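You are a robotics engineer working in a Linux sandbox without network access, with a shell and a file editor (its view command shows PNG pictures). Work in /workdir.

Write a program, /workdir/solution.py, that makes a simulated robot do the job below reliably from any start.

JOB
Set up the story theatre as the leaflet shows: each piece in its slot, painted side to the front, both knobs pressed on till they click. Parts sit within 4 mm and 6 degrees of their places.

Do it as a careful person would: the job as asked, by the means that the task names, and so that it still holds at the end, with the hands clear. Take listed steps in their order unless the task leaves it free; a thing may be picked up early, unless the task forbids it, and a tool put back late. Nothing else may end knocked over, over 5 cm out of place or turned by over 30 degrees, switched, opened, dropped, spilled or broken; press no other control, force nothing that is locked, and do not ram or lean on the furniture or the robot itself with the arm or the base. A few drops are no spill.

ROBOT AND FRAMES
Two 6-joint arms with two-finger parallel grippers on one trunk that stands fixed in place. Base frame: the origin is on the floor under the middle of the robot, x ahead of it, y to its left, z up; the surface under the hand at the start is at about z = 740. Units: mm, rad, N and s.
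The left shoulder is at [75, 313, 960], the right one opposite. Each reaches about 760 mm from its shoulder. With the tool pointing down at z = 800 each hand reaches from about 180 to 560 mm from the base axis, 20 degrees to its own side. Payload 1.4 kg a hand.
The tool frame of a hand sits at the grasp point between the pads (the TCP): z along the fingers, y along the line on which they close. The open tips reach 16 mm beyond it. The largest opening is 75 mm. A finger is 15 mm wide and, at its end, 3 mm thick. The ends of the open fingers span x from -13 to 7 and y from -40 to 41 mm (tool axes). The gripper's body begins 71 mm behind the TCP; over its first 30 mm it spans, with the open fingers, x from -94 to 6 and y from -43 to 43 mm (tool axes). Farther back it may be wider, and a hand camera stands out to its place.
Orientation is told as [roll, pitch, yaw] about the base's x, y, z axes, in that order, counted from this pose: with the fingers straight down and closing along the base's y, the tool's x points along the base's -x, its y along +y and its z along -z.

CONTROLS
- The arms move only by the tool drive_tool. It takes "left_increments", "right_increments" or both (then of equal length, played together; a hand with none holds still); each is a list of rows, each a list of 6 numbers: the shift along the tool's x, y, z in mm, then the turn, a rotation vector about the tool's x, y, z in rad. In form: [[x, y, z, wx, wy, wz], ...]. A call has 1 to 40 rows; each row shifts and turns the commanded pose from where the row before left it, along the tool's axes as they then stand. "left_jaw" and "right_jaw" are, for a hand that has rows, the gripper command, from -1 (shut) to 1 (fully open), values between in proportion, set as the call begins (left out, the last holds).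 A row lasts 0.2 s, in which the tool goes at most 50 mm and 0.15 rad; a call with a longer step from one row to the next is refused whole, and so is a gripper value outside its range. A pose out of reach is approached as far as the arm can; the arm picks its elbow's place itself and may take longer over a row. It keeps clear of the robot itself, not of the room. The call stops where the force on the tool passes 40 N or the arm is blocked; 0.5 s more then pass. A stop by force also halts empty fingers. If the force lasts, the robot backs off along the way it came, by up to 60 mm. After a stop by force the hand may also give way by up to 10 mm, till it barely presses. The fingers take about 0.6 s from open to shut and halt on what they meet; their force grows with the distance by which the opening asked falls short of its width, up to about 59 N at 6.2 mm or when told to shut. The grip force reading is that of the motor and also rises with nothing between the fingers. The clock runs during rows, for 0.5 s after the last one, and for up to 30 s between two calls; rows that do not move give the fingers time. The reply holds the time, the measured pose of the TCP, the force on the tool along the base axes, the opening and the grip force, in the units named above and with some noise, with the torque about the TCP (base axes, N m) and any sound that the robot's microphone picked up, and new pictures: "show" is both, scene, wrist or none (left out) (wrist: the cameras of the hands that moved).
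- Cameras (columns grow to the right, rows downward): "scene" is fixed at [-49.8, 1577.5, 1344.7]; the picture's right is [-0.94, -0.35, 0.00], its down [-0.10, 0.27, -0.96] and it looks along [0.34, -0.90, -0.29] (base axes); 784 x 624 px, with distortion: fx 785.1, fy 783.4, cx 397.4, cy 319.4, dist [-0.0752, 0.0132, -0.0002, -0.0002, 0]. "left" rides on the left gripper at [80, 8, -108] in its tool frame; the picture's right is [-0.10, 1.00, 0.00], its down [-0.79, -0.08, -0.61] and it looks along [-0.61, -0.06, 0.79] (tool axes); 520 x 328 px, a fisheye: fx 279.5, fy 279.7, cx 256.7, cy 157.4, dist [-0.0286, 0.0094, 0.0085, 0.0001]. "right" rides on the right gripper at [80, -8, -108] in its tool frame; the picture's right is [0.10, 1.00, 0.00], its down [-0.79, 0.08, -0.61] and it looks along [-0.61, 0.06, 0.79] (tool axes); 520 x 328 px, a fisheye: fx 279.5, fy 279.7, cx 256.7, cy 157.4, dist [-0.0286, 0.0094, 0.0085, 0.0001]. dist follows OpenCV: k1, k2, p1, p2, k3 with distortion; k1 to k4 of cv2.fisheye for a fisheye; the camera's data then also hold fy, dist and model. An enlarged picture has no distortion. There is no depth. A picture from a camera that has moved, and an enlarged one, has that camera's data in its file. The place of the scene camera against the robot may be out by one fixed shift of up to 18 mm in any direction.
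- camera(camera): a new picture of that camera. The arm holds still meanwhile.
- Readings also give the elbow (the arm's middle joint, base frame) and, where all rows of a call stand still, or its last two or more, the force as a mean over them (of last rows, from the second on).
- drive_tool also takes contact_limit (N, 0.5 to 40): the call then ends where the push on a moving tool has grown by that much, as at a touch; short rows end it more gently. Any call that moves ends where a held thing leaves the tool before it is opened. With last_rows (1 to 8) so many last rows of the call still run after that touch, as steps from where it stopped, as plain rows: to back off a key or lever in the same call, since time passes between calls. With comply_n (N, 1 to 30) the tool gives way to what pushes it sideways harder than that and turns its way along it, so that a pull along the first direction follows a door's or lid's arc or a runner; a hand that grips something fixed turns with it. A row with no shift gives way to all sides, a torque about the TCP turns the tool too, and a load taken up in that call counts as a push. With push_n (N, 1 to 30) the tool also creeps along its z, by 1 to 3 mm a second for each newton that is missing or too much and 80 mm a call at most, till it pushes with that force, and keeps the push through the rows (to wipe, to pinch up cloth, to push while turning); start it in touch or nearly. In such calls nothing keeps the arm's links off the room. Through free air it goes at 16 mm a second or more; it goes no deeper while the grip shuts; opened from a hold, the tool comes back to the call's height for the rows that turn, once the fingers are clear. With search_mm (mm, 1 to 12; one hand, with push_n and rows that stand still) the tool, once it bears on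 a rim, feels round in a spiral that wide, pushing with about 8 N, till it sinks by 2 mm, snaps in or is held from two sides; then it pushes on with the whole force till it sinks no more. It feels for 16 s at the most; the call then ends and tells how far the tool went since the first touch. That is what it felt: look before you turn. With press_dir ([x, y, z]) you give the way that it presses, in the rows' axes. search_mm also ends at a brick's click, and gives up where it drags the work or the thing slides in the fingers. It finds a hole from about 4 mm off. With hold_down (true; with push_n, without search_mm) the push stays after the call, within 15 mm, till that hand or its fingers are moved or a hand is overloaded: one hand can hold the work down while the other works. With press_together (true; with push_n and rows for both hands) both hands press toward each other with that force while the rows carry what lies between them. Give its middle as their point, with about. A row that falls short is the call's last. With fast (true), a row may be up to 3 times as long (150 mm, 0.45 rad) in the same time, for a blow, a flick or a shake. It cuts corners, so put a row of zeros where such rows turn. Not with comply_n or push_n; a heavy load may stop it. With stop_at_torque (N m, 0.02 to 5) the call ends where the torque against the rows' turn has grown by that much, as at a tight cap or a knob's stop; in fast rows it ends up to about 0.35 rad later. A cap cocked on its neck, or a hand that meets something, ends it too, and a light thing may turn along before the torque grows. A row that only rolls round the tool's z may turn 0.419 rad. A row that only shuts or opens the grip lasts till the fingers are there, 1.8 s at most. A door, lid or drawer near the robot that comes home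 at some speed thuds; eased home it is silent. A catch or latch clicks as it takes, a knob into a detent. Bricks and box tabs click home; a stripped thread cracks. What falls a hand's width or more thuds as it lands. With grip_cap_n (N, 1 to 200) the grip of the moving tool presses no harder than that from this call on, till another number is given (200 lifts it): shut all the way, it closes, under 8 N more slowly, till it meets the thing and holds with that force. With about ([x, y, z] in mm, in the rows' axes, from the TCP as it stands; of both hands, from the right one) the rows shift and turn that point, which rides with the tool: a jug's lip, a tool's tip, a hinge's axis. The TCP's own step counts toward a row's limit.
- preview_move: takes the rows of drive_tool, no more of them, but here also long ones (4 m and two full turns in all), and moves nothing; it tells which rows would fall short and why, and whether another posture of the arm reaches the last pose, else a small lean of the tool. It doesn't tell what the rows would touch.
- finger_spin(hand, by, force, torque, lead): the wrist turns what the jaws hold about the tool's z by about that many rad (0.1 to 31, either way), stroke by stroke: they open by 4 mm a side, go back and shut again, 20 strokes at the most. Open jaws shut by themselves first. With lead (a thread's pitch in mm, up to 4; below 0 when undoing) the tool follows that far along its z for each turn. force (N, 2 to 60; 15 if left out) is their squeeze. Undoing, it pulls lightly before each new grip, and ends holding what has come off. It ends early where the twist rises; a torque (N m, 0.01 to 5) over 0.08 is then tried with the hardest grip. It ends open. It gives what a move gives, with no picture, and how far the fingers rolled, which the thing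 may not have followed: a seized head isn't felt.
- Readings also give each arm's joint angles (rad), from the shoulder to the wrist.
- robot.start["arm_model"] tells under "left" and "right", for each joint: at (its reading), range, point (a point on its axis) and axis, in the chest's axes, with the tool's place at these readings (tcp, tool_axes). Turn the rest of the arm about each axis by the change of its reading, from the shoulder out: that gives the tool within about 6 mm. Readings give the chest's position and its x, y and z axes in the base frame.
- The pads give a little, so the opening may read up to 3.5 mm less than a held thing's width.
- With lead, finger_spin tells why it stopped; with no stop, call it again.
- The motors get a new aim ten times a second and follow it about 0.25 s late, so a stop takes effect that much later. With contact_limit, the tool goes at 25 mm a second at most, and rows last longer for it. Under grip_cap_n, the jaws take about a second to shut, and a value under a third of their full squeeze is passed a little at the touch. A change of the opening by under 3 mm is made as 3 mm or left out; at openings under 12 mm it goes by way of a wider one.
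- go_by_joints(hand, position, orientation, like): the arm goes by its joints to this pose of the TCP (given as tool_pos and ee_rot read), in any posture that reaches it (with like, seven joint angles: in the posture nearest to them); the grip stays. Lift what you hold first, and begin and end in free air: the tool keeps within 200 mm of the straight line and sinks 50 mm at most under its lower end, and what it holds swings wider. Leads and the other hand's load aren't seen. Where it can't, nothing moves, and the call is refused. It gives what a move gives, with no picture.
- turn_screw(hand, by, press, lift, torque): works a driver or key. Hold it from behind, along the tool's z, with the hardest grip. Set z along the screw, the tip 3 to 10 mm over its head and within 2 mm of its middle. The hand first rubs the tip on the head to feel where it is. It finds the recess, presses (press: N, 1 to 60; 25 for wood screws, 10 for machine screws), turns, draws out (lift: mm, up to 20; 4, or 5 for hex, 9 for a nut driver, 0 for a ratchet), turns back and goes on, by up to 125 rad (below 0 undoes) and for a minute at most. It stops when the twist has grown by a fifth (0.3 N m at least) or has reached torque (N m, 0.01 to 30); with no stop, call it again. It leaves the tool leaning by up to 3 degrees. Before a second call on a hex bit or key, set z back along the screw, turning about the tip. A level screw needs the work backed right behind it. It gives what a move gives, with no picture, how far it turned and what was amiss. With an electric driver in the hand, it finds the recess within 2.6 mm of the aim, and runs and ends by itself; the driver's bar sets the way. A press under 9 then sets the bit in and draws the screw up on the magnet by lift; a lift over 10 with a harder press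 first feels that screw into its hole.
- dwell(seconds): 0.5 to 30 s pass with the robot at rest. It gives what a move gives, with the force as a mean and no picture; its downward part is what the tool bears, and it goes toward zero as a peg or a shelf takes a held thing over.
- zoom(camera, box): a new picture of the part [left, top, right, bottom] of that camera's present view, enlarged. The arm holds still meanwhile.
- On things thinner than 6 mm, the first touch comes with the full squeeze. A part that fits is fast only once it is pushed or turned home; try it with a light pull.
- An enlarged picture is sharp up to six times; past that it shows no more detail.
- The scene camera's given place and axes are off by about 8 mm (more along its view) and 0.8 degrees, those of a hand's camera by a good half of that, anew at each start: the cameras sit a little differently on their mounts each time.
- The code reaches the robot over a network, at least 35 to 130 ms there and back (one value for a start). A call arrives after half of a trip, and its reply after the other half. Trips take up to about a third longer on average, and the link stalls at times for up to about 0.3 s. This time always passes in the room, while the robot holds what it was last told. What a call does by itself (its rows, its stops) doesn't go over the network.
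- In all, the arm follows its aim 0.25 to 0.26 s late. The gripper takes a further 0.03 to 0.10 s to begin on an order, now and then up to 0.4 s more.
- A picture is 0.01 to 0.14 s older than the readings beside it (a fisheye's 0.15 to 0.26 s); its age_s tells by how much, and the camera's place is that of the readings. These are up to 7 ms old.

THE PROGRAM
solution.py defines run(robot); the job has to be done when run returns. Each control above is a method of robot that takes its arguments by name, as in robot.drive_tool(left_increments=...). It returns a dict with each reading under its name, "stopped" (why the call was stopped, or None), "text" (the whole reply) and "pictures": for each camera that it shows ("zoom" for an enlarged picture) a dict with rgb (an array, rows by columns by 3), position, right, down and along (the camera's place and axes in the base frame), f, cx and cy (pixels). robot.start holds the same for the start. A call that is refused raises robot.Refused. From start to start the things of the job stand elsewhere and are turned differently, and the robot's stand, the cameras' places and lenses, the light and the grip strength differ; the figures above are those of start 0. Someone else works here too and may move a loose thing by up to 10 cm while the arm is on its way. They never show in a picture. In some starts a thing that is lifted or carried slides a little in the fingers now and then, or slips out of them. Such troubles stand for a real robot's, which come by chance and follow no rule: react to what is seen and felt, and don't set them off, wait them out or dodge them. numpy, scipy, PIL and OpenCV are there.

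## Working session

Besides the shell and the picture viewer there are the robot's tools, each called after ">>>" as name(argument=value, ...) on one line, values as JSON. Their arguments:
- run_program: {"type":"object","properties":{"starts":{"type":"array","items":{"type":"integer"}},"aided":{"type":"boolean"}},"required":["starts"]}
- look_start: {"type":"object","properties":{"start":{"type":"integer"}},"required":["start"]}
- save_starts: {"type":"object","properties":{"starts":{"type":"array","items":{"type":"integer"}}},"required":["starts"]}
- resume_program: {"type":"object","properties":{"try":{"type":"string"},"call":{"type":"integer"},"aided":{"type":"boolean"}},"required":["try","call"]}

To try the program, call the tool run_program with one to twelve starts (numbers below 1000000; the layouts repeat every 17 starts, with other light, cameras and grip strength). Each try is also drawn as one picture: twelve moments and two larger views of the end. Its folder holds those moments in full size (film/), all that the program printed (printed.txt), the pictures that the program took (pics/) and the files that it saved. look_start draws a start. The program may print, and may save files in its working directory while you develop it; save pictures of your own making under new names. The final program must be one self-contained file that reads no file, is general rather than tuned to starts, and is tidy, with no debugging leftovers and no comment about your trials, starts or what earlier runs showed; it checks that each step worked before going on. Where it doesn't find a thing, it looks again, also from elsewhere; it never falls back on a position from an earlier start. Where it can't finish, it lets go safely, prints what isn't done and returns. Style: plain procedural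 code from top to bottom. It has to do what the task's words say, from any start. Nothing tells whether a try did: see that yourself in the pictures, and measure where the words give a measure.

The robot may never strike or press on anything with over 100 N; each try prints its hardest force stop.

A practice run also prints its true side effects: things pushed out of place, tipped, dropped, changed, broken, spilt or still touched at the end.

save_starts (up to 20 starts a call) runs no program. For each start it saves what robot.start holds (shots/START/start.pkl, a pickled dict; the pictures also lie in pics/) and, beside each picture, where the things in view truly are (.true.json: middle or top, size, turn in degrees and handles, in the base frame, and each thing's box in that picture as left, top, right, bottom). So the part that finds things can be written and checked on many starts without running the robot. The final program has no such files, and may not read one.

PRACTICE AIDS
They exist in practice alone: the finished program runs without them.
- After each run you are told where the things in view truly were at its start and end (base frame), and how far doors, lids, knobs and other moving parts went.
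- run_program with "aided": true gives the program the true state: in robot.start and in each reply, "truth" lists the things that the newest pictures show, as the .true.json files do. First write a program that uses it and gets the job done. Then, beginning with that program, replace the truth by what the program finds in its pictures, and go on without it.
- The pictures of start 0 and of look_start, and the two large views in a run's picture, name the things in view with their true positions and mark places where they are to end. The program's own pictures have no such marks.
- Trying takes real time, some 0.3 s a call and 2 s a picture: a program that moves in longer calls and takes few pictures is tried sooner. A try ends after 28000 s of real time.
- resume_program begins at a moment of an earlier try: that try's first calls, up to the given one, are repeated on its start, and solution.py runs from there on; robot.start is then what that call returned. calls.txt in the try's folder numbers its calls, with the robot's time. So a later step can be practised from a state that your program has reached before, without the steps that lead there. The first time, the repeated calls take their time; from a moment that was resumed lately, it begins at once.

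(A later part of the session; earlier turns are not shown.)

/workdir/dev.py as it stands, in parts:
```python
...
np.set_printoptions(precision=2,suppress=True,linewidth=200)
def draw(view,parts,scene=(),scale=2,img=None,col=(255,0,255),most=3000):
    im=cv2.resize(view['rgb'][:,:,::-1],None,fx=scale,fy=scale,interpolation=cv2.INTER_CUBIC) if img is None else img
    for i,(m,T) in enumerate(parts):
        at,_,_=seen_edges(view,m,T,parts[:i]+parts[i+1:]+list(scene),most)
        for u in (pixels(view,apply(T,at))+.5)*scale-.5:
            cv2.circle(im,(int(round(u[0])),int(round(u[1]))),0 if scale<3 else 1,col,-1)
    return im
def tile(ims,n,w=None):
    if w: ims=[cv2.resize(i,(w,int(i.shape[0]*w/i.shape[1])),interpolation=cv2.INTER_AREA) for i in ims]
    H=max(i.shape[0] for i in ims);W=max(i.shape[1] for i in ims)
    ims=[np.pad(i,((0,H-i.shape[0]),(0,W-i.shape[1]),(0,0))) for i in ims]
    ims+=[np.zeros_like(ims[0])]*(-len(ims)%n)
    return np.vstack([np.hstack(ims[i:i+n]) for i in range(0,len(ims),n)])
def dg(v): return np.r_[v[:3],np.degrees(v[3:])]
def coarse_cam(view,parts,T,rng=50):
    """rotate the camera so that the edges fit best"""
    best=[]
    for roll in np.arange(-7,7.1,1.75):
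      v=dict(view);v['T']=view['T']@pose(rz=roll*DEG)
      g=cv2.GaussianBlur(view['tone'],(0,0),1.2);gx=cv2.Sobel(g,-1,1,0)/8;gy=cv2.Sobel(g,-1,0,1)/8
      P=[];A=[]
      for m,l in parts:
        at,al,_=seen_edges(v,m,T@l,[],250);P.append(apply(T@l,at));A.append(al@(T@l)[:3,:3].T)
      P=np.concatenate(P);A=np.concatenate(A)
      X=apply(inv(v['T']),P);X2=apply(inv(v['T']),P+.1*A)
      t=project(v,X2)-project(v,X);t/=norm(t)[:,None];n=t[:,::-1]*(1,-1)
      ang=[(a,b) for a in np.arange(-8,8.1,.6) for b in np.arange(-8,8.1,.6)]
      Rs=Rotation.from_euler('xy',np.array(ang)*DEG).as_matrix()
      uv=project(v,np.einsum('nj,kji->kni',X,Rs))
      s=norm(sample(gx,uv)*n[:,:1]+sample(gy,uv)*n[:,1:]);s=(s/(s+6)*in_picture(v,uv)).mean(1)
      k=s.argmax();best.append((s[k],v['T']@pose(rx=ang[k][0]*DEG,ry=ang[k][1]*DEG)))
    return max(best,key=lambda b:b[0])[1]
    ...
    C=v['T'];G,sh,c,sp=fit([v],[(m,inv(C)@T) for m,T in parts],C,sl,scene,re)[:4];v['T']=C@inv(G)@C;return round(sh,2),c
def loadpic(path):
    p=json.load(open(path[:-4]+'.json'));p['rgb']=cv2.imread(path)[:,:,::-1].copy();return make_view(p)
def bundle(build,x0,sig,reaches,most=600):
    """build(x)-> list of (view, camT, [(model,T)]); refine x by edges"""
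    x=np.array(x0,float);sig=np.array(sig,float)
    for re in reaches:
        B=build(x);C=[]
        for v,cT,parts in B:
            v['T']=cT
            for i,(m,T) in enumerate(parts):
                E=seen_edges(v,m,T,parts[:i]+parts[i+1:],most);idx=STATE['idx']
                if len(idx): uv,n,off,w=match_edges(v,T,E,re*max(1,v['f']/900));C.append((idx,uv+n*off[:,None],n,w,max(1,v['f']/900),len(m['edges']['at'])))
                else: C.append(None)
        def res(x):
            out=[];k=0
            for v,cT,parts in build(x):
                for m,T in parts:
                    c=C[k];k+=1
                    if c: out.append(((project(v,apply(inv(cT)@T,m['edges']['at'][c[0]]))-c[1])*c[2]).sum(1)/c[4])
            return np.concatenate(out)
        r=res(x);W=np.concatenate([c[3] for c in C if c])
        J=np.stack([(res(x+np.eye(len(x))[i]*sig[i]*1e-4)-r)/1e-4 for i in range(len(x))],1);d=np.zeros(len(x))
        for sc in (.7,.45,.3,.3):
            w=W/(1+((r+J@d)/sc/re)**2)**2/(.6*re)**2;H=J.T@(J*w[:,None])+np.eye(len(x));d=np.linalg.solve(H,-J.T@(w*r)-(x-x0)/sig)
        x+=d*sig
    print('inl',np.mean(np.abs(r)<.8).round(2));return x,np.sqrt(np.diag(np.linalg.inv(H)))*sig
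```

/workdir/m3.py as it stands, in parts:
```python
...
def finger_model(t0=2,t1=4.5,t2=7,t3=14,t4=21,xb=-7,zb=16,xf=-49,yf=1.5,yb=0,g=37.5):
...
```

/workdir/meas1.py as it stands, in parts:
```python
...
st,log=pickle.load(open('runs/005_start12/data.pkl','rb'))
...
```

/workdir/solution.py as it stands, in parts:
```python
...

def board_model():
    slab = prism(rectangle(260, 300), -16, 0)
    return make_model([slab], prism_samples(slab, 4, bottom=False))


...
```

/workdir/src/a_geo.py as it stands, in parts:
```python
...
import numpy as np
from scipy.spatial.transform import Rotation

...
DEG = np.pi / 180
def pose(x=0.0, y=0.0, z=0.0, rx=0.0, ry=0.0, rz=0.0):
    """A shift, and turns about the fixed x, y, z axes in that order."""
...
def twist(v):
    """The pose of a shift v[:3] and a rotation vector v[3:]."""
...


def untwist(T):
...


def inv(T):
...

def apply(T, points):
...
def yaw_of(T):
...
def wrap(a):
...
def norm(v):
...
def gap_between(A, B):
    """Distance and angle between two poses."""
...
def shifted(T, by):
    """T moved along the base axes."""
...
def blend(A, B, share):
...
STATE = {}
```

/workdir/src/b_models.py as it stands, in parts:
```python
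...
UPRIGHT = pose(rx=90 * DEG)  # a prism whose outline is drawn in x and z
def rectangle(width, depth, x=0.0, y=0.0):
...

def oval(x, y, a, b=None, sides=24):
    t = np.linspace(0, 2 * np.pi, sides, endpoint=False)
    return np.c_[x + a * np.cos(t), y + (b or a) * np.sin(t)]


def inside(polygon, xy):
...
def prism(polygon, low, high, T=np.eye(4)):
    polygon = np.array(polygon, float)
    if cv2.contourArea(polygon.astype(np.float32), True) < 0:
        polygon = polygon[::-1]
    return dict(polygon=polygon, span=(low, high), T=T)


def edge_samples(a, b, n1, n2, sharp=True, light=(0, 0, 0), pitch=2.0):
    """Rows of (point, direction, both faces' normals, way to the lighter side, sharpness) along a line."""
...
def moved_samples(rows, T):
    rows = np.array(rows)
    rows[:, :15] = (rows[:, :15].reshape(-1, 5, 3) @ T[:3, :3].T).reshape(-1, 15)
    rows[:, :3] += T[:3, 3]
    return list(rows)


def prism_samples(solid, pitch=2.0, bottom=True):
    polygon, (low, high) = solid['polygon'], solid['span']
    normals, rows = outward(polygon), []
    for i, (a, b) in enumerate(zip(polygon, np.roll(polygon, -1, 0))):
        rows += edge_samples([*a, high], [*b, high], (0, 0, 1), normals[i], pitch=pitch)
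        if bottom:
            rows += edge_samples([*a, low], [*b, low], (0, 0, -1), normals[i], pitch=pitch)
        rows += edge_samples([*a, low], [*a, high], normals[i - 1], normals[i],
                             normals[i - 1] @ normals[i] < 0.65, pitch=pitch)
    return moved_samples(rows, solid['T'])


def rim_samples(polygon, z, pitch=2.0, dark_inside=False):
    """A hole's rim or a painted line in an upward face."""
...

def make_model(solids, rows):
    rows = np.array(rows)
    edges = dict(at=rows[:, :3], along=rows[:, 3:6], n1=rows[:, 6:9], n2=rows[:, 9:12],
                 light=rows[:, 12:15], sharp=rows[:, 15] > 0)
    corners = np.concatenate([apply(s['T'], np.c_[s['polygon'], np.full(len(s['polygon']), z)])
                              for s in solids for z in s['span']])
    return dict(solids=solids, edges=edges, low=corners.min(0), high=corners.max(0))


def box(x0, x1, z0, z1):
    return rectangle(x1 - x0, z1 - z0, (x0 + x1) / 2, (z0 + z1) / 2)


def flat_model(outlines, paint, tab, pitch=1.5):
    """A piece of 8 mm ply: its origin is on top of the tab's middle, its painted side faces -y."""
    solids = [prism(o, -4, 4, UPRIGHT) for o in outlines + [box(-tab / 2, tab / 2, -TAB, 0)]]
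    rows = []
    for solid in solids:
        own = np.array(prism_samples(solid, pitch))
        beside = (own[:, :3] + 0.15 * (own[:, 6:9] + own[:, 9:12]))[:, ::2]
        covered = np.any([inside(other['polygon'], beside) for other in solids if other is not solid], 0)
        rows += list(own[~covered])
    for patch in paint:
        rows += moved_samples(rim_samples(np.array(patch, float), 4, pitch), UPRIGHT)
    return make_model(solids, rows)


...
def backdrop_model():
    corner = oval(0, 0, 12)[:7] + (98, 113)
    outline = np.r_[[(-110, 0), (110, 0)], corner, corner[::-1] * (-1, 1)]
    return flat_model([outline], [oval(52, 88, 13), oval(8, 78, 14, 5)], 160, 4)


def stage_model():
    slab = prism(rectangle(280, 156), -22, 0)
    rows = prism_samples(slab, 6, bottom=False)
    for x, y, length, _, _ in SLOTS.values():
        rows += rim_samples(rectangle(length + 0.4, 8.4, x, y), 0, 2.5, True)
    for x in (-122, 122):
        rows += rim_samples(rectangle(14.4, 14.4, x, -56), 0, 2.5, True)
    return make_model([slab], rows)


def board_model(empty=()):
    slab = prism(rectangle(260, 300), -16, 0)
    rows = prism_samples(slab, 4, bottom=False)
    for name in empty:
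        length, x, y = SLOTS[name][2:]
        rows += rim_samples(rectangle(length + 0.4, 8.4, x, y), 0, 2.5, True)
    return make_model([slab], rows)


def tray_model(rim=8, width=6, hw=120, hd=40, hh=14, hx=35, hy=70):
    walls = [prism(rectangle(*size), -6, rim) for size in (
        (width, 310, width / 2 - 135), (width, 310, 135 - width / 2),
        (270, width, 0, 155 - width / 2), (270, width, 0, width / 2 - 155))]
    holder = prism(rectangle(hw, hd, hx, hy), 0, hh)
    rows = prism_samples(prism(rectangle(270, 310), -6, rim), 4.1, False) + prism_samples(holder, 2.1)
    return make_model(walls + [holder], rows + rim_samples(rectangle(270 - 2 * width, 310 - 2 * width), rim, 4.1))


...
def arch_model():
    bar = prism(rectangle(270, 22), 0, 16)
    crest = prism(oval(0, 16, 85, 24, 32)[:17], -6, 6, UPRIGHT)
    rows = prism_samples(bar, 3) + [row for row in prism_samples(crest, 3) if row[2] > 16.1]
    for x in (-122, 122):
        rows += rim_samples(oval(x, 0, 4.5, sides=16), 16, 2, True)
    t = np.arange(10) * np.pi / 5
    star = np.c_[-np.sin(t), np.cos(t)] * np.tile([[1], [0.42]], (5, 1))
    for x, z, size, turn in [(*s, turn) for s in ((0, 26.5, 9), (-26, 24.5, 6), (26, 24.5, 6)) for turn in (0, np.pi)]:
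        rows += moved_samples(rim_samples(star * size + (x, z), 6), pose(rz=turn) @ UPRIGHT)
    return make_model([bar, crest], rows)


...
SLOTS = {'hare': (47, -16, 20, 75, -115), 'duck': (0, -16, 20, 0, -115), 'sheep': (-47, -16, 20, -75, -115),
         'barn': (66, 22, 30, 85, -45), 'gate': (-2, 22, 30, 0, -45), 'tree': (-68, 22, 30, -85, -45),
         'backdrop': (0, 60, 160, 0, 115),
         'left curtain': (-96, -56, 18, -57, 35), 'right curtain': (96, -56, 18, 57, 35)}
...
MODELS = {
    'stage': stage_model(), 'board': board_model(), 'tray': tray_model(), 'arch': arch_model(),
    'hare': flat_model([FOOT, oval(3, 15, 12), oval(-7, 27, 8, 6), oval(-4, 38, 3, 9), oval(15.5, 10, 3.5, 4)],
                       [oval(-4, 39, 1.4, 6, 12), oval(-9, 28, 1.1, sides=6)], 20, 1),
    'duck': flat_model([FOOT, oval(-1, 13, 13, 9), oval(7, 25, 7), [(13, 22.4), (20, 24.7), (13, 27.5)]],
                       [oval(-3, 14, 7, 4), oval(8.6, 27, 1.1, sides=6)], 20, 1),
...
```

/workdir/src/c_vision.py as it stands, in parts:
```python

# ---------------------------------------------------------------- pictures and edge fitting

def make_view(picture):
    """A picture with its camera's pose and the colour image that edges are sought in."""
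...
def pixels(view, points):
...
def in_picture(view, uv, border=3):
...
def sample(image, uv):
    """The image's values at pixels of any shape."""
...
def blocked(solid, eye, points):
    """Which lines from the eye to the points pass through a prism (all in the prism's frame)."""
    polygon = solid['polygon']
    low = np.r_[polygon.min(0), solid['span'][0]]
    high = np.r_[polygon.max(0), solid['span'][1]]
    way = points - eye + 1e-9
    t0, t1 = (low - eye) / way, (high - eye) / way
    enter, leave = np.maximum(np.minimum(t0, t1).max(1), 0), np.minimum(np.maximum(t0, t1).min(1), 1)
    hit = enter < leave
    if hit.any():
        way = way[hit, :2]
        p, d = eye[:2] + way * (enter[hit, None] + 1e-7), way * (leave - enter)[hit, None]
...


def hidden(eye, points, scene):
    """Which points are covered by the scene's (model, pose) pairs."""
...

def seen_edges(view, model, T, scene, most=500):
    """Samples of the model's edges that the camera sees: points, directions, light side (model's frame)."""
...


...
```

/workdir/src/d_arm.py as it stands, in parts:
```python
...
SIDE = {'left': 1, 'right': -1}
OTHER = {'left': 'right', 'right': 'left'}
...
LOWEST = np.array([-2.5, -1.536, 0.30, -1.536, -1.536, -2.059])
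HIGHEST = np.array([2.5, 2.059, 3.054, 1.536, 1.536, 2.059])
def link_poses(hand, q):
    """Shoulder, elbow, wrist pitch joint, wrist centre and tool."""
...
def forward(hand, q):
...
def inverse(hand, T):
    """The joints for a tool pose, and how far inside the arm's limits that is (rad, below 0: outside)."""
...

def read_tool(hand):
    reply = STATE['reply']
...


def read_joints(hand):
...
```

View /workdir/v/a.png

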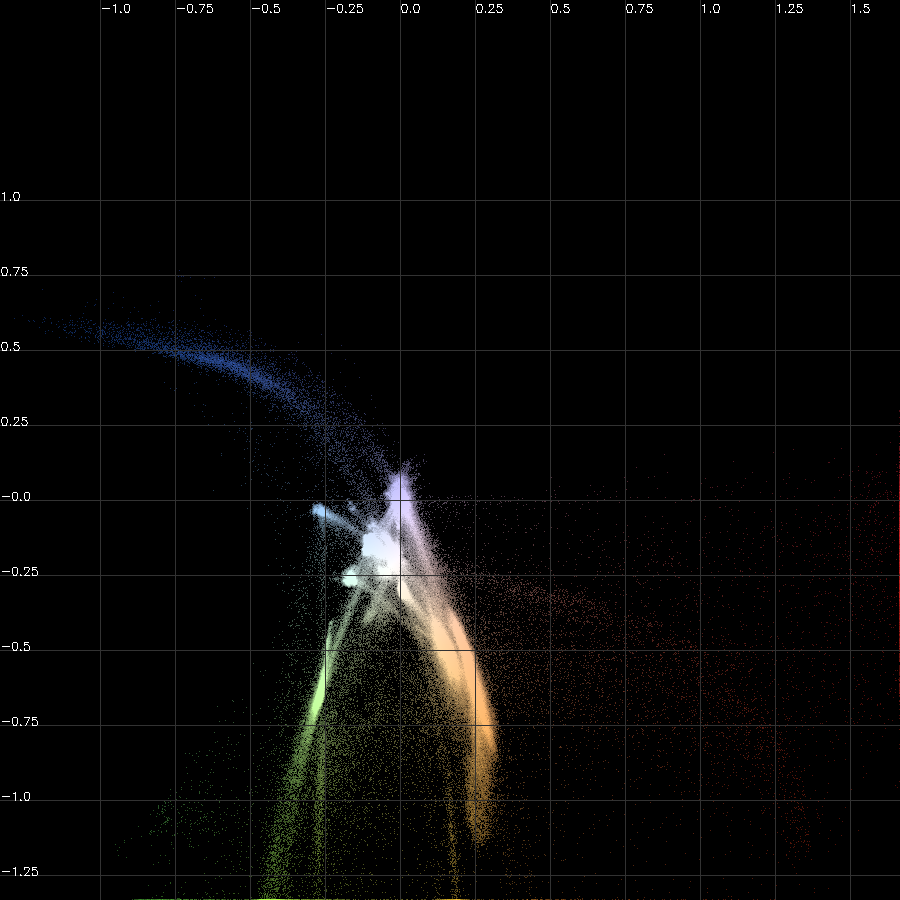

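```bash
cd /workdir && mkdir -p old && cp -r src old/src1 && mv an?.py m?.py meas1.py base0.py old/ && python - <<'E'
s=open('src/b_models.py').read()
s=s.replace('''def make_model(solids, rows):
    rows = np.array(rows)
    edges = dict(at=rows[:, :3], along=rows[:, 3:6], n1=rows[:, 6:9], n2=rows[:, 9:12],
                 light=rows[:, 12:15], sharp=rows[:, 15] > 0)
    corners = np.concatenate([apply(s['T'], np.c_[s['polygon'], np.full(len(s['polygon']), z)])
                              for s in solids for z in s['span']])
    return dict(solids=solids, edges=edges, low=corners.min(0), high=corners.max(0))
''','''def surface_points(solid, pitch):
    polygon, (low, high) = solid['polygon'], solid['span']
    rim = np.concatenate([np.linspace(a, b, int(norm(b - a) / pitch) + 1, endpoint=False)
                          for a, b in zip(polygon, np.roll(polygon, -1, 0))])
    grid = np.array(list(itertools.product(*(np.arange(a + 1, b, 1.5 * pitch)
                                             for a, b in zip(polygon.min(0), polygon.max(0))))))
    layers = [(rim, z) for z in np.linspace(low, high, int((high - low) / pitch) + 2)]
    layers += [(grid[inside(polygon, grid)], z) for z in (low, high)]
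    return apply(solid['T'], np.concatenate([np.c_[xy, np.full(len(xy), z)] for xy, z in layers]))


def make_model(solids, rows=(), pitch=12):
    """Solids to hide and to avoid, edges to seek in pictures, and points of the surface."""
    points = np.concatenate([surface_points(solid, pitch) for solid in solids])
    keep = np.unique(np.round(points / (0.4 * pitch)), axis=0, return_index=True)[1]
    return dict(solids=solids, edges=np.array(rows).reshape(-1, 16), points=points[keep],
                low=points.min(0), high=points.max(0))
''')
s=s.replace('''    return dict(polygon=polygon, span=(low, high), T=T)
''','''    corners = np.array([[*polygon.min(0), low], [*polygon.max(0), high]])
    return dict(polygon=polygon, span=(low, high), T=T, middle=corners.mean(0), half=(corners[1] - corners[0]) / 2)


def block(x0, x1, y0, y1, z0, z1):
    return prism(box(x0, x1, y0, y1), z0, z1)
''')
s=s.replace('''def box(x0, x1, z0, z1):
    return rectangle(x1 - x0, z1 - z0, (x0 + x1) / 2, (z0 + z1) / 2)


''','')
s=s.replace('''def oval(''','''def box(x0, x1, z0, z1):
    return rectangle(x1 - x0, z1 - z0, (x0 + x1) / 2, (z0 + z1) / 2)


def oval(''',1)
s=s.replace('''    rows[:, :3] += T[:3, 3]
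    return list(rows)''','''    rows[:, :3] += T[:3, 3]
    return rows''').replace("return moved_samples(rows, solid['T'])","return list(moved_samples(rows, solid['T']))")
s=s.replace("rows += moved_samples(rim_samples(np.array(patch, float), 4, pitch), UPRIGHT)","rows += list(moved_samples(rim_samples(np.array(patch, float), 4, pitch), UPRIGHT))")
s=s.replace("rows += moved_samples(rim_samples(star * size + (x, z), 6), pose(rz=turn) @ UPRIGHT)","rows += list(moved_samples(rim_samples(star * size + (x, z), 6), pose(rz=turn) @ UPRIGHT))")
s=s.replace("[oval(52, 88, 13), oval(8, 78, 14, 5)]","[oval(51.5, 98, 13), oval(7.5, 88, 14, 5)]")
s=s.replace("def board_model(empty=()):","def board_model():").replace('''    for name in empty:
        length, x, y = SLOTS[name][2:]
        rows += rim_samples(rectangle(length + 0.4, 8.4, x, y), 0, 2.5, True)
    return make_model([slab], rows)''','''    for _, _, length, x, y in SLOTS.values():
        rows += rim_samples(rectangle(length + 0.4, 8.4, x, y), 0, 2.5, True)
    return make_model([slab], rows, 20)''')
s=s.replace('''(14.4, 14.4, x, -56), 0, 2.5, True)
    return make_model([slab], rows)''','''(14.4, 14.4, x, -56), 0, 1.5, True)
    return make_model([slab], rows, 20)''').replace("8.4, x, y), 0, 2.5, True)\n    for x in","8.4, x, y), 0, 1.5, True)\n    for x in").replace("prism_samples(slab, 6, bottom=False)","prism_samples(slab, 4, bottom=False)")
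s=s.replace("def tray_model(rim=8,","def tray_model(rim=3,").replace("return make_model(walls + [holder], rows + rim_samples(rectangle(270 - 2 * width, 310 - 2 * width), rim, 4.1))","rows += rim_samples(rectangle(270 - 2 * width, 310 - 2 * width), rim, 4.1)\n    return make_model(walls + [holder, block(-135, 135, -155, 155, -6, 0)], rows, 30)")
open('src/b_models.py','w').write(s)

s=open('src/c_vision.py').read()
s=s[:s.index('def seen_edges')].replace('** 1.5,','** 1.6,')
s=s.replace('''    low = np.r_[polygon.min(0), solid['span'][0]]
    high = np.r_[polygon.max(0), solid['span'][1]]
''','''    low, high = solid['middle'] - solid['half'], solid['middle'] + solid['half']
''')
s+='''def seen_edges(view, parts, T, scene, most=700):
    """Samples of a rigid group's edges that the camera sees, in the group's frame."""
    rows = np.concatenate([moved_samples(model['edges'], local) for model, local in parts])
    at, along, n1, n2, _ = rows[:, :15].reshape(-1, 5, 3).transpose(1, 0, 2)
    to_eye = apply(inv(T), view['T'][:3, 3]) - at
    to_eye /= norm(to_eye)[:, None]
    a, b = (to_eye * n1).sum(1), (to_eye * n2).sum(1)
    uv = pixels(view, apply(T, at))
    keep = np.where(rows[:, 15] > 0, np.maximum(a, b) > 0.06, (a > 0) != (b > 0))
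    index = np.flatnonzero(keep & (np.abs((to_eye * along).sum(1)) < 0.97) & in_picture(view, uv))
    index = index[np.sort(np.unique(uv[index] // 2 @ (1, 1000), return_index=True)[1])]
    lifted = apply(T, (at + 0.3 * (n1 + n2) + 0.5 * to_eye)[index])
    covers = [(model, T @ local) for model, local in parts] + list(scene) + view.get('robot', [])
    index = index[~hidden(view['T'][:3, 3], lifted, covers)]
    return rows[index[np.linspace(0, len(index) - 1, min(most, len(index))).astype(int)]]


def edge_motion(view, T, rows):
    """The samples' pixels, their normals in the picture, and how the pixels move with a twist of T."""
    at = rows[:, :3]
    uv = pixels(view, apply(T, at))
    pull = np.stack([(pixels(view, apply(T, at + 0.05 * axis)) - uv) / 0.05 for axis in np.eye(3)], 2)
    tangent = (pull * rows[:, None, 3:6]).sum(2)
    normal = tangent[:, ::-1] * (1, -1) / (norm(tangent)[:, None] + 1e-9)
    return uv, normal, np.concatenate([pull, np.cross(at[:, None], pull)], 2)


def edge_distances(view):
    """For each of eight directions, every pixel's distance from an edge of about that direction."""
    if 'distances' not in view:
        smooth = cv2.GaussianBlur(view['rgb'], (0, 0), 1.1)
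        gx, gy = cv2.Sobel(smooth, cv2.CV_32F, 1, 0), cv2.Sobel(smooth, cv2.CV_32F, 0, 1)
        angle = np.arctan2(2 * (gx * gy).sum(2), (gx * gx - gy * gy).sum(2)) / 2
        edge = cv2.Canny(smooth, 20, 36, L2gradient=True) > 0
        near = [edge & (np.abs(wrap(2 * (angle - k * np.pi / 8))) < 0.75) for k in range(8)]
        view['distances'] = np.array([cv2.distanceTransform(np.uint8(~m), cv2.DIST_L2, 3) for m in near])
    return view['distances']


def rough_fit(views, parts, T, covariance, scene):
    """Try many poses within the covariance, and close in on those whose edges lie nearest to the pictures'."""
    random = np.random.default_rng(0)
    sets = [(view, seen_edges(view, parts, T, scene, 200)) for view in views]
    sets = [(view, rows) for view, rows in sets if len(rows)]
    start, hold = T, np.linalg.inv(covariance)
    for _ in range(7 if sets else 0):
        steps = random.standard_normal((1500, 6)) @ np.linalg.cholesky(covariance).T * 1.2
        motions = [edge_motion(view, T, rows) for view, rows in sets]
        moves = [np.float32(J) @ np.float32(steps.T) for _, _, J in motions]
        size = max(move.std() for move in moves)
        if size < 0.8:
            break
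        scores = []
        for (view, _), (uv, normal, _), move in zip(sets, motions, moves):
            distances = edge_distances(view)
            k = np.round(np.arctan2(normal[:, 1], normal[:, 0]) * 8 / np.pi).astype(int) % 8
            u = np.clip(uv[:, :1] + move[:, 0] + 0.5, 0, distances.shape[2] - 1).astype(int)
            v = np.clip(uv[:, 1:] + move[:, 1] + 0.5, 0, distances.shape[1] - 1).astype(int)
            scores.append(1 / (1 + (distances[k[:, None], v, u] / max(1.5, 0.3 * size)) ** 2))
        away = steps + untwist(inv(start) @ T)
        score = np.concatenate(scores).mean(0) - 0.002 * ((away @ hold) * away).sum(1)
        best = steps[np.argsort(-score)[:30]]
        T, covariance = T @ twist(best[:10].mean(0)), np.cov(best.T) + 0.03 * covariance
    return T


def match_edges(view, uv, normal, side, reach):
    """For each sample the offset (pixels) of the picture's likeliest edge along the normal, and a weight."""
    offsets = np.arange(-2 * math.ceil(reach) - 4, 2 * math.ceil(reach) + 5) / 2
    line = uv[:, None] + offsets[:, None] * normal[:, None]
    tone = sum(sample(view['tone'], line + s * normal[:, None, ::-1] * (1, -1)) for s in (-1.2, 0, 1.2)) / 3
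    step = tone[:, 4:] - tone[:, :-4]
    strength = 100 * norm(step) / np.sqrt(tone.mean((1, 2))[:, None] + 0.05)
    strength[(step[..., 1] * side[:, None] < -1e-6) | ~in_picture(view, line[:, 2:-2], 1)] = 0
    offsets, before, here, after = offsets[3:-3], strength[:, :-2], strength[:, 1:-1], strength[:, 2:]
    peak = (here >= before) & (here > after) & (here > 5)
    rows, best = np.arange(len(uv)), (peak * here / (here + 25) * np.exp(-(offsets / reach) ** 2)).argmax(1)
    before, here, after = before[rows, best], here[rows, best], after[rows, best]
    fine = 0.25 * (after - before) / np.maximum(2 * here - before - after, 1e-3)
    return offsets[best] + np.clip(fine, -0.3, 0.3), peak[rows, best] * here / (here + 15)


def fit(views, parts, start, covariance, scene=()):
    """Move a rigid group of (model, pose in the group) till its edges lie on those of the pictures.

    The covariance tells how far it may be from the start, along and about its own axes.
    Gives the pose, the share of the edges that were met, and the new covariance."""
    T, hold, sets = rough_fit(views, parts, start, covariance, scene), np.linalg.inv(covariance), []
    for round_, reach in enumerate((4, 3, 2, 1.5, 1.5)):
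        if round_ in (0, 3):
            sets = [(view, seen_edges(view, parts, T, scene)) for view in views]
            sets = [(view, rows) for view, rows in sets if len(rows)]
        if sum(len(rows) for _, rows in sets) < 15:
            return start, 0.0, covariance
        matches = []
        for view, rows in sets:
            uv, normal, J = edge_motion(view, T, rows)
            J = (J * normal[:, :, None]).sum(1)
            offset, weight = match_edges(view, uv, normal, (J[:, :3] * rows[:, 12:15]).sum(1), reach)
            matches.append((J, offset, weight, np.full(len(J), min(1, 100 / len(J)))))
        J, offset, weight, worth = map(np.concatenate, zip(*matches))
        away, step = untwist(inv(start) @ T), np.zeros(6)
        for scale in (0.7 * reach, 0.45 * reach, 0.35 * reach, 0.35 * reach):
            w = worth * weight / (1 + ((offset - J @ step) / scale) ** 2) ** 2 / (0.5 * reach) ** 2
            H = J.T @ (J * w[:, None]) + hold
            step = np.linalg.solve(H, J.T @ (w * offset) - hold @ away)
        T = T @ twist(step)
    return T, float(np.mean((np.abs(offset - J @ step) < 1) & (weight > 0.3))), np.linalg.inv(H)


def slack(*spreads):
    """A covariance from three spreads in mm and three in degrees."""
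    return np.diag((np.array(spreads) * (1, 1, 1, DEG, DEG, DEG)) ** 2)
'''
open('src/c_vision.py','w').write(s)

s=open('src/d_arm.py').read()
s=s.replace('''def read_tool(hand):''','''def finger_model(side):
    """One finger, its inner face at y = 0; its edges are the outline that the hand's own camera sees."""
    solids = [prism(outline, *sorted((-side * inner, -side * outer)), UPRIGHT) for outline, inner, outer in (
        ([(7, 16), (-7, 16), (-25, -4), (7, -4)], 0, 6.5), ([(7, -4), (-25, -4), (-47, -30), (7, -30)], 1, 16),
        ([(7, -30), (-47, -30), (-94, -70), (7, -70)], 2, 28))]
    line = np.array([(6.5, 24.1, -50), (6.5, 15.7, -30), (6.5, 7.3, -9), (6.5, 5.2, 4), (6.5, 2.9, 16), (6.5, 0, 16),
                     (-7.2, 0, 15.8), (-43.7, 1.85, -27)]) * (1, side, 1)
    rows = [row for a, b in zip(line, line[1:]) for row in edge_samples(a, b, (5, 0, -3), (5, 0, -3), pitch=1.5)]
    return make_model(solids, rows, 10)


FINGERS = {side: finger_model(side) for side in (1, -1)}
PALM = make_model([block(-94, 8, -46, 46, -101, -62), block(-78, -10, -34, 34, -200, -101)], pitch=22)
CAMERA = make_model([block(64, 98, -24, 24, -128, -92), block(-10, 64, -14, 14, -135, -105)], pitch=18)
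LINKS = [make_model([block(*sizes)], pitch=45) for sizes in (
    (-45, 45, -45, 45, -40, 300), (-40, 285, -40, 40, -40, 100), (-40, 80, -40, 40, -110, 40))]


def finger_parts(T, gap):
    return [(FINGERS[side], T @ pose(y=side * gap / 2)) for side in (1, -1)]


def arm_parts(hand, q, gap):
    """The arm as (model, pose) pairs, the camera first."""
    *links, _, T = link_poses(hand, q)
    return [(CAMERA, T), (PALM, T)] + finger_parts(T, gap) + list(zip(LINKS, links))


def read_gap(hand):
    return STATE['reply'][hand + '_finger_gap']


def read_tool(hand):''')
open('src/d_arm.py','w').write(s)
E
cat > src/e_belief.py <<'E'


# ---------------------------------------------------------------- what is believed about the arms and the things

CARRIERS = {'stage': 762, 'board': 756, 'tray': 746}  # the heights of their frames
PLAY = 0.25 * DEG  # the part of a joint's error that changes with the posture
UNKNOWNS = {**{(hand, kind): spread for hand in SIDE for kind, spread in (
    ('joints', [2.5 * DEG] * 6), ('play', [PLAY] * 6), ('camera', [4] * 3 + [0.3 * DEG] * 3))},
    **{name: [30, 30, 0.1] for name in CARRIERS}}
AT = {key: slice(end - len(spread), end)
      for (key, spread), end in zip(UNKNOWNS.items(), np.cumsum([len(s) for s in UNKNOWNS.values()]))}


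def start_belief(robot):
    """A Kalman filter over the unknowns; 'on' holds what each other thing rides on, and its pose there."""
    spreads = np.concatenate(list(UNKNOWNS.values()))
    STATE.update(robot=robot, reply=robot.start, x=np.zeros(len(spreads)), P=np.diag(spreads**2), on={}, found=set())


def call(control, **arguments):
    """Use a control that moves or waits; the more an arm has moved, the less is known of its play."""
    before = {hand: read_joints(hand) for hand in SIDE}
    STATE['reply'] = getattr(STATE['robot'], control)(**arguments)
    for hand in SIDE:
        at, kept = AT[hand, 'play'], math.exp(-np.abs(read_joints(hand) - before[hand]).sum() / 1.5 - 0.002)
        STATE['x'][at] *= kept
        STATE['P'][at] *= kept
        STATE['P'][:, at] *= kept
        STATE['P'][at, at] += np.eye(6) * PLAY**2 * (1 - kept**2)
    return STATE['reply']


def disturb(name, mm):
    """A carrier may have been moved by about so much."""
    STATE['P'][AT[name], AT[name]] += np.diag([mm, mm, min(mm / 150, 0.1)]) ** 2


def joint_errors(hand, x=None):
    x = STATE['x'] if x is None else x
    return x[AT[hand, 'joints']] + x[AT[hand, 'play']]


def correction(hand, q, x=None):
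    """What turns a pose that is read at these joints into the true one."""
    return forward(hand, q + joint_errors(hand, x)) @ inv(forward(hand, q))


def true_joints(hand):
    return read_joints(hand) + joint_errors(hand)


def camera_pose(view, x=None):
    x = STATE['x'] if x is None else x
    return correction(view['hand'], view['joints'], x) @ view['read'] @ twist(x[AT[view['hand'], 'camera']])


def where(name, x=None):
    """The believed pose of a hand's tool or of a thing."""
    x = STATE['x'] if x is None else x
    if name == 'table':
        return np.eye(4)
    if name in SIDE:
        return correction(name, read_joints(name), x) @ read_tool(name)
    if name in CARRIERS:
        return pose(*x[AT[name]][:2], CARRIERS[name], rz=x[AT[name]][2])
    parent, local = STATE['on'][name]
    return where(parent, x) @ local


def put(name, parent, T):
    STATE['on'][name] = (parent, inv(where(parent)) @ T)


def riders(parent):
    return [name for name, (other, _) in STATE['on'].items() if other == parent]


def group(name, without=()):
    """A thing and what rides on it, as (model, pose in the thing's frame)."""
    own = [] if name in SIDE else [(MODELS[name], np.eye(4))]
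    return own + [(MODELS[other], STATE['on'][other][1]) for other in riders(name) if other not in without]


def things(without=()):
    names = sorted(STATE['found']) + list(STATE['on'])
    return [(MODELS[name], where(name)) for name in names if name not in without]


def robot_parts(hand):
    return arm_parts(hand, true_joints(hand), read_gap(hand))


def hand_view(hand, picture):
    view = make_view(picture)
    view.update(hand=hand, read=view['T'], joints=read_joints(hand))
    view.update(T=camera_pose(view), robot=robot_parts(hand)[1:4] + robot_parts(OTHER[hand]))
    return view


def look(hand):
    return hand_view(hand, STATE['robot'].camera(camera=hand)['pictures'][hand])


def look_close(view, points):
    """An enlarged picture round these points, from where the view was taken."""
    uv, corner = pixels(dict(view, T=camera_pose(view)), points), np.array(view['rgb'].shape[1::-1])
    half = np.clip(np.ptp(uv, axis=0).max() / 2 + 15, 50, 150)
    middle = np.clip((uv.min(0) + uv.max(0)) / 2, half, corner - half)
    window = [int(v) for v in np.r_[middle - half, middle + half]]
    return hand_view(view['hand'], STATE['robot'].zoom(camera=view['hand'], box=window)['pictures']['zoom'])


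def trial_fit(view, name, parts, scene, x, P):
    """Fit a carrier or the fingers in a view; gives the share of edges met and the filter's state after that."""
    def relative(state):
        return inv(camera_pose(view, state)) @ where(name, state)

    seen = relative(x)
    J = np.stack([untwist(inv(seen) @ relative(x + step)) / 1e-5 for step in np.eye(len(x)) * 1e-5], 1)
    before = J @ P @ J.T + slack(0.05, 0.05, 0.05, 0.01, 0.01, 0.01)
    view['T'] = camera_pose(view, x)
    shift = where(name, x) @ inv(where(name)) if name in SIDE else np.eye(4)
    T, share, after = fit([view], parts, view['T'] @ seen, before, [(m, shift @ t) for m, t in scene])
    gain = P @ J.T @ np.linalg.inv(before)
    for _ in range(3):
        x = x + gain @ untwist(inv(relative(x)) @ inv(view['T']) @ T)
    return share, x, P - gain @ (before - after) @ gain.T


def sight(view, name, without=(), least=0.5):
    """Improve the belief from a carrier in this view; tells whether it was seen where it should be."""
    scene = things([name] + [other for other in riders(name) if other not in without])
    share, x, P = trial_fit(view, name, group(name, without), scene, STATE['x'], STATE['P'])
    note('sight', view, name, share)
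    if share > least:
        STATE.update(x=x, P=P)
    view['T'] = camera_pose(view)
    return share > least


def sight_fingers(view):
    """The open fingers tell how the camera sits on the hand."""
    hand = view['hand']
    dark = np.repeat(np.clip(view['rgb'].max(2), 70, 120)[..., None], 3, 2)
    outline = dict(make_view(dict(view, rgb=dark)), robot=[])
    outline['read'] = view['read']
    share, x, P = trial_fit(outline, hand, [(dict(m, solids=[]), T) for m, T in finger_parts(np.eye(4), read_gap(hand))],
                            [], STATE['x'], STATE['P'])
    note('fingers', view, hand, share)
    if share > 0.6:
        STATE.update(x=x, P=P)
    view['T'] = camera_pose(view)
    return share > 0.6
E
cat > src/f_motion.py <<'E'


# ---------------------------------------------------------------- moving

TABLE = 740
ROOM = make_model([block(150, 1000, -900, 900, 700, TABLE), block(-150, 135, -420, 420, 800, 895),
                   block(-150, 10, -80, 80, 895, 1700), block(700, 900, -900, 900, TABLE, 1100)], pitch=500)


class Trouble(Exception):
    """A step did not work."""


def boxes_of(parts):
    """The solids' bounding boxes, stacked for clearance()."""
    solids = [(inv(T @ solid['T'] @ pose(*solid['middle'])), solid['half']) for model, T in parts
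              for solid in model['solids']]
    return np.float32([T[:3] for T, _ in solids]), np.float32([half for _, half in solids])


def points_of(parts):
    return np.concatenate([apply(T, model['points']) for model, T in parts])


def clearance(points, boxes):
    """The least distance of the points from the boxes; below 0 where they reach into one."""
    frames, halves = boxes
    beyond = np.abs(frames[:, :, :3] @ np.float32(points.T) + frames[:, :, 3:]) - halves[:, :, None]
    deepest = beyond.max(1)
    return deepest.min() if deepest.min() < 0 else np.sqrt((np.maximum(beyond, 0) ** 2).sum(1).min())


def obstacles(hand, without=()):
    return boxes_of(things(riders(hand) + list(without)) + robot_parts(OTHER[hand]) + [(ROOM, np.eye(4))])


def arm_points(hand, q, gap=None, load=()):
    """Surface points of the arm beyond the elbow, and of what it holds."""
    parts = arm_parts(hand, q, read_gap(hand) if gap is None else gap)
    return points_of(parts[:4] + parts[5:] + [(model, parts[0][1] @ local) for model, local in load])


def posture(hand, T):
    """The true joints for a true tool pose, and how far inside the limits that is."""
    q, margin = inverse(hand, T)
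    read = q - joint_errors(hand)
    return q, min(margin, (read - LOWEST).min(), (HIGHEST - read).min())


def to_read(hand, T):
    """What the arm reads when its tool is truly at T."""
    return inv(correction(hand, inverse(hand, T)[0] - joint_errors(hand))) @ T


def drive(hand, path, rest=2, jaw=None, **options):
    """Go through these poses (as the arm reads them) and stand still for some rows."""
    poses = [read_tool(hand)] + list(path)
    rows = [untwist(inv(a) @ b).tolist() for a, b in zip(poses, poses[1:])] + [[0.0] * 6] * rest
    if jaw is not None:
        options[hand + '_jaw'] = float(np.clip(jaw / 37.5 - 1, -1, 1))
    for first in range(0, len(rows), 40):
        reply = call('drive_tool', **{hand + '_increments': rows[first:first + 40]}, **options)
        if reply['stopped']:
            break
    return reply


def line_to(hand, T, step):
    """Poses, as the arm reads them, along the straight way to the true pose T."""
    start, end = read_tool(hand), to_read(hand, T)
    distance, angle = gap_between(start, end)
    count = int(max(distance, angle * 300) / step) + 1
    return [blend(start, end, i / count) for i in range(1, count + 1)]


def slide(hand, T, step=12, **options):
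    return drive(hand, line_to(hand, T, step), **options)


def settle(hand, T, within=1.0, tries=4):
    """Take up what the soft joints have left of a move."""
    for _ in range(tries):
        distance, angle = gap_between(where(hand), T)
        if max(distance, angle * 100) < within:
            break
        slide(hand, T, rest=3)


def set_jaw(hand, opening, **options):
    return drive(hand, [], 4, opening, **options)


def route(hand, goal, margin=18):
    """Joint waypoints that keep clear of everything: the shortest way over a scatter of postures."""
    start, boxes, load = true_joints(hand), obstacles(hand), group(hand)
    ends = [(forward(hand, q)[:3, 3], clearance(arm_points(hand, q, load=load), boxes)) for q in (start, goal)]

    def free(q):
        tool = forward(hand, q)[:3, 3]
        needed = min([margin] + [0.8 * min(room, 25) - 0.5 + 0.15 * norm(tool - end) for end, room in ends])
        return clearance(arm_points(hand, q, load=load), boxes) > needed

    def passable(a, b):
        count = int(max(np.abs(b - a) * (600, 500, 400, 300, 250, 150)) / 15) + 2
        return all(free(a + (b - a) * share) for share in np.random.default_rng(0).permutation(count) / count + 0.5 / count)

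    nodes, random, checked = [start, goal], np.random.default_rng(0), {}
    for effort in range(5):
        if effort == 1:
            lifted = [posture(hand, shifted(forward(hand, q), (0, 0, up)))
                      for q in (start, goal) for up in (25, 50, 90, 130, 170)]
            nodes += [q for q, room in lifted if room > 0.03 and free(q)]
        for _ in range(100 * (effort > 0)):
            q = start + (goal - start) * random.uniform(-0.1, 1.1) + (0, -0.2, 0, 0, 0, 0)
            q = q + random.normal(0, 0.1 * effort, 6) * (0.7, 1, 1, 1, 1, 1)
            if posture(hand, forward(hand, q))[1] > 0.06 and gap_between(forward(hand, q), forward(hand, inverse(
                    hand, forward(hand, q))[0]))[0] < 1 and free(q):
                nodes.append(q)
        cost = norm((np.array(nodes)[:, None] - nodes) * (3, 3, 2, 1.5, 1.5, 0.7)) + 0.3
        for _ in range(60):
            for pair in (pair for pair, good in checked.items() if not good):
                cost[pair] = cost[pair[::-1]] = np.inf
            before, chain = dijkstra(cost, indices=1, return_predecessors=True)[1], [0]
            while chain[-1] != 1 and before[chain[-1]] >= 0:
                chain.append(before[chain[-1]])
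            if chain[-1] != 1:
                break
            for pair in zip(chain, chain[1:]):
                if pair not in checked:
                    checked[pair] = passable(nodes[pair[0]], nodes[pair[1]])
                if not checked[pair]:
                    break
            else:
                return [nodes[i] for i in chain[1:]]
    raise Trouble(f'no clear way for the {hand} hand')


def travel(hand, T, within=2.0, **options):
    """Bring the tool to a true pose through free air."""
    goal, margin = posture(hand, T)
    if margin < 0:
        raise Trouble(f'out of reach of the {hand} hand')
    for q in route(hand, goal):
        a, b = read_joints(hand), q - joint_errors(hand)
        count = int(max(np.abs(b - a) * (600, 550, 450, 400, 350, 300)).item() / 25) + 1
        path = [forward(hand, a + (b - a) * i / count) for i in range(1, count + 1)]
        while max(gap_between(p, r)[0] / 45 + 0 for p, r in zip([read_tool(hand)] + path, path)) > 1 or \
                max(gap_between(p, r)[1] for p, r in zip([read_tool(hand)] + path, path)) > 0.13:
            count += 1 + count // 4
            path = [forward(hand, a + (b - a) * i / count) for i in range(1, count + 1)]
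        reply = drive(hand, path, **options)
        if reply['stopped']:
            raise Trouble(f'the {hand} arm was stopped: {reply["stopped"]}')
        settle(hand, forward(hand, q), 8, 1)
    settle(hand, T, within)
E
cat > src/g_find.py <<'E'


# ---------------------------------------------------------------- finding things

COLOURS = {'table': (0.05, 0.14), 'wall': (-0.03, -0.02), 'green': (-0.22, -0.52), 'wood': (0.22, -0.42),
           'cream': (0.06, -0.18), 'blue': (-0.55, 0.55), 'yellow': (0.22, -1.5), 'red': (1.3, -0.3),
           'leaf': (-0.5, -1.2), 'sky': (-0.22, 0.1)}  # log(red / green), log(blue / green)
CELL, CORNER = 4, np.array([100, -760])  # the plan of the table: mm a cell, and its first cell


def colour_classes(view):
    """Each pixel's nearest colour, as its place in COLOURS; -1 where it is too dark to tell."""
    if 'classes' not in view:
        rgb = cv2.GaussianBlur(view['rgb'].astype(np.float32), (0, 0), 0.8) + 8
        chroma = np.log(rgb[..., ::2] / rgb[..., 1:2])
        classes = norm(chroma[:, :, None] - np.float32(list(COLOURS.values()))).argmin(2)
        view['classes'] = np.where((rgb.max(2) < 85) & (norm(chroma) < 0.45), -1, classes)
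    return view['classes']


def plan_of(view, height):
    """The colours that the view shows on a level plane, as a mask for each."""
    cells = CORNER + CELL * np.stack(np.meshgrid(np.arange(180), np.arange(380)), 2)
    uv = pixels(view, np.dstack([cells, np.full(cells.shape[:2], height)]))
    seen = in_picture(view, uv)
    u, v = np.int32(uv * seen[..., None] + 0.5).transpose(2, 0, 1)
    classes = np.where(seen, colour_classes(view)[v, u], -1)
    return {colour: np.float32(classes == i) for i, colour in enumerate(COLOURS)}


def likely_places(view, colour, height, size, count=2):
    """Poses where a rectangle of this colour, with another colour round it, fits the view best."""
    plan = plan_of(view, height)
    evidence = 2 * plan[colour] - sum(plan.values())
    reach = int(norm(size) / 2 / CELL) + 6
    offsets = CELL * np.stack(np.meshgrid(*[np.arange(-reach, reach + 1)] * 2), 2)
    turns, scores = np.arange(0, np.pi, 5 * DEG), []
    for turn in turns:
        beyond = (np.abs(offsets @ pose(rz=turn)[:2, :2]) - np.array(size) / 2).max(2)
        body, ring = np.float32(beyond < 0), np.float32((beyond > 4) & (beyond < 20))
        scores.append(cv2.filter2D(0.6 * evidence + 0.4 * plan[colour], -1, body / body.sum(), borderType=0) +
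                      cv2.filter2D(0.5 * plan['table'] - plan[colour], -1, ring / ring.sum(), borderType=0))
    scores, places = np.array(scores), []
    for _ in range(count):
        k, row, column = np.unravel_index(scores.argmax(), scores.shape)
        if scores[k, row, column] > 0.35:
            places.append(pose(*(CORNER + CELL * np.array([column, row])), height, rz=turns[k]))
        scores[:, max(row - 10, 0):row + 11, max(column - 10, 0):column + 11] = -1
    return places


def find_carrier(view, name):
    """Seek the stage, the board or the tray anywhere in this view."""
    model, at, trials = MODELS[name], AT[name], []
    colour = {'stage': 'green', 'board': 'wood', 'tray': 'cream'}[name]
    for T in likely_places(view, colour, CARRIERS[name], (model['high'] - model['low'])[:2], 1):
        for turn in np.arange(0, 2 * np.pi, np.pi if name == 'stage' else np.pi / 2):
            x, P = STATE['x'].copy(), STATE['P'].copy()
            x[at] = *T[:2, 3], yaw_of(T) + turn
            P[at], P[:, at] = 0, 0
            P[at, at] = np.diag([500, 500, 2.0]) ** 2
            trials.append(trial_fit(view, name, group(name), [], x, P, slack(8, 8, 8, 2.5, 2.5, 3)))
    share, x, P = max(trials, key=lambda trial: trial[0], default=(0, None, None))
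    note('find', view, name, [round(t[0], 2) for t in trials])
    if share > 0.55:
        STATE.update(x=x, P=P)
        STATE['found'].add(name)
    view['T'] = camera_pose(view)
    return share > 0.55
E
python - <<'E'
s=open('/workdir/src/a_geo.py').read()
s=s.replace("from scipy.spatial.transform","from scipy.sparse.csgraph import dijkstra\nfrom scipy.spatial.transform")
open('/workdir/src/a_geo.py','w').write(s)
s=open('/workdir/src/e_belief.py').read()
s=s.replace("def trial_fit(view, name, parts, scene, x, P):","def trial_fit(view, name, parts, scene, x, P, search=None):")
s=s.replace('''    shift = where(name, x) @ inv(where(name)) if name in SIDE else np.eye(4)
    T, share, after = fit([view], parts, view['T'] @ seen, before, [(m, shift @ t) for m, t in scene])
''','''    T, share, after = fit([view], parts, view['T'] @ seen, before, scene, search)
''')
open('/workdir/src/e_belief.py','w').write(s)
s=open('/workdir/src/c_vision.py').read()
s=s.replace("def fit(views, parts, start, covariance, scene=()):","def fit(views, parts, start, covariance, scene=(), search=None):")
s=s.replace('''    T, hold, sets = rough_fit(views, parts, start, covariance, scene), np.linalg.inv(covariance), []
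''','''    hold, sets = np.linalg.inv(covariance), []
    T = rough_fit(views, parts, start, covariance if search is None else np.linalg.inv(hold + np.linalg.inv(search)), scene)
''')
open('/workdir/src/c_vision.py','w').write(s)
s=open('/workdir/dev.py').read()
s=s[:s.index('def draw')]+'''def note(*a): print(a[0],*[np.round(x,2) if isinstance(x,float) else x for x in a[2:]])
def draw(view,parts,scene=(),scale=2,img=None,col=(255,0,255),most=3000):
    im=cv2.resize(view['rgb'][:,:,::-1],None,fx=scale,fy=scale,interpolation=cv2.INTER_CUBIC) if img is None else img
    rows=seen_edges(view,parts,np.eye(4),scene,most)
    for u in (pixels(view,rows[:,:3])+.5)*scale-.5:
        cv2.circle(im,(int(round(u[0])),int(round(u[1]))),0 if scale<2 else 1,col,-1)
    return im
'''+s[s.index('def tile'):s.index('def coarse_cam')]+s[s.index('def loadpic'):s.index('def bundle')]
open('/workdir/dev.py','w').write(s)
E
cat > t1.py <<'E'
exec(open('dev.py').read())
class R: pass
def stock():
    for n,s in SLOTS.items(): STATE['on'][n]=('board',pose(s[3],s[4]))
    STATE['on']['left pillar']=('tray',pose(-5,70,14));STATE['on']['right pillar']=('tray',pose(75,70,14))
ims=[]
for s in range(0,17,2):
    r=R();r.start=pickle.load(open(f'shots/{s}/start.pkl','rb'));start_belief(r);stock();t=time.time()
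    V={h:hand_view(h,r.start['pictures'][h]) for h in SIDE}
    for h in SIDE: sight_fingers(V[h])
    for h,n in (('right','stage'),('left','stage'),('left','board'),('right','tray')): find_carrier(V[h],n)
    tr=json.load(open(f'shots/{s}/pics/000_scene.true.json'))['things']
    print(s,round(time.time()-t,1),{n:dg(untwist(where(n)))[[0,1,5]].round() for n in STATE['found']},[(x['centre'][:2],x['yaw']) for x in tr if x['name'] in('theatre stage','theatre tray')])
    for h in SIDE:
        V[h]['T']=camera_pose(V[h]);ims.append(draw(V[h],things(),scale=1))
cv2.imwrite('v/a.png',tile(ims,3))
E
python t1.py 2>&1 | paste -sd' ' | sed 's/fingers left/\nfingers left/g'
```

```text
fingers left 0.91 fingers right 0.98 find stage [0.52, 0.91] find stage [0.51, 0.96] find board [0.51, 0.39, 0.88, 0.41] find tray [0.69, 0.43, 0.95, 0.71] 0 2.4 {'tray': array([ 533., -325.,  -92.]), 'board': array([475., 354., -94.]), 'stage': array([606.,  30., -78.])} [([587.0, 11.0], -81.0), ([524.0, -328.0], -93.0)] 
fingers left 0.89 fingers right 0.94 find stage [0.46, 1.0] find stage [0.35, 0.99] find board [0.37, 0.29, 0.92, 0.35] find tray [0.34, 0.32, 0.72, 0.5] 2 2.4 {'tray': array([ 489., -266.,  -90.]), 'board': array([491., 401., -74.]), 'stage': array([549.,  51., -85.])} [([533.0, 52.0], -84.0)] 
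fingers left 0.95 fingers right 0.95 find stage [0.45, 0.99] find stage [0.49, 0.98] find board [0.48, 0.4, 0.75, 0.46] find tray [0.59, 0.39, 0.92, 0.7] 4 2.4 {'tray': array([ 532., -378.,  -93.]), 'board': array([528., 275., -73.]), 'stage': array([ 481.,  -34., -160.])} [([466.0, -43.0], -161.0), ([508.0, -365.0], -89.0)] 
fingers left 0.95 fingers right 0.93 find stage [0.98, 0.46] find stage [0.5, 0.42] find board [0.44, 0.39, 0.89, 0.4] find tray [0.53, 0.39, 0.83, 0.43] 6 2.4 {'tray': array([ 398., -408.,  -74.]), 'board': array([445., 250., -96.]), 'stage': array([384., -60.,  30.])} [([375.0, -52.0], 32.0), ([400.0, -400.0], -72.0)] 
fingers left 0.85 fingers right 0.94 find stage [0.38, 0.98] find stage [0.43, 0.86] find board [0.54, 0.4, 0.89, 0.49] find tray [0.36, 0.27, 0.84, 0.34] 8 2.4 {'tray': array([ 493., -330.,  -87.]), 'board': array([506., 277., -91.]), 'stage': array([ 616.,   -9., -174.])} [([570.0, -38.0], 179.0), ([480.0, -330.0], -89.0)] 
fingers left 0.98 fingers right 0.92 find stage [1.0, 0.38] find stage [1.0, 0.34] find board [0.35, 0.33, 0.89, 0.28] find tray [0.46, 0.47, 0.82, 0.43] 10 2.4 {'tray': array([ 420., -211.,  -88.]), 'board': array([ 390.,  453., -105.]), 'stage': array([368.,  92.,  34.])} [([380.0, 89.0], 34.0)] 
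fingers left 0.94 fingers right 0.96 find stage [0.97, 0.35] find stage [0.96, 0.57] find board [0.64, 0.43, 0.87, 0.54] find tray [0.48, 0.45, 0.79, 0.62] 12 2.4 {'tray': array([ 536., -373.,  -82.]), 'board': array([508., 258., -85.]), 'stage': array([463., -62.,  96.])} [([480.0, -55.0], 98.0), ([538.0, -380.0], -85.0)] 
fingers left 0.93 fingers right 0.87 find stage [0.38, 0.99] find stage [0.46, 0.99] find board [0.41, 0.32, 0.74, 0.33] find tray [0.51, 0.31, 0.88, 0.38] 14 2.4 {'tray': array([ 488., -304.,  -94.]), 'board': array([455., 299., -97.]), 'stage': array([432.,  -2., -23.])} [([425.0, -5.0], -26.0)] 
fingers left 0.98 fingers right 0.93 find stage [1.0, 0.43] find stage [1.0, 0.41] find board [0.42, 0.35, 0.92, 0.31] find tray [0.47, 0.46, 0.35, 0.9] 16 2.5 {'tray': array([ 488., -226.,  -83.]), 'board': array([435., 453., -80.]), 'stage': array([353., 143.,  91.])} [([356.0, 142.0], 90.0)]
```

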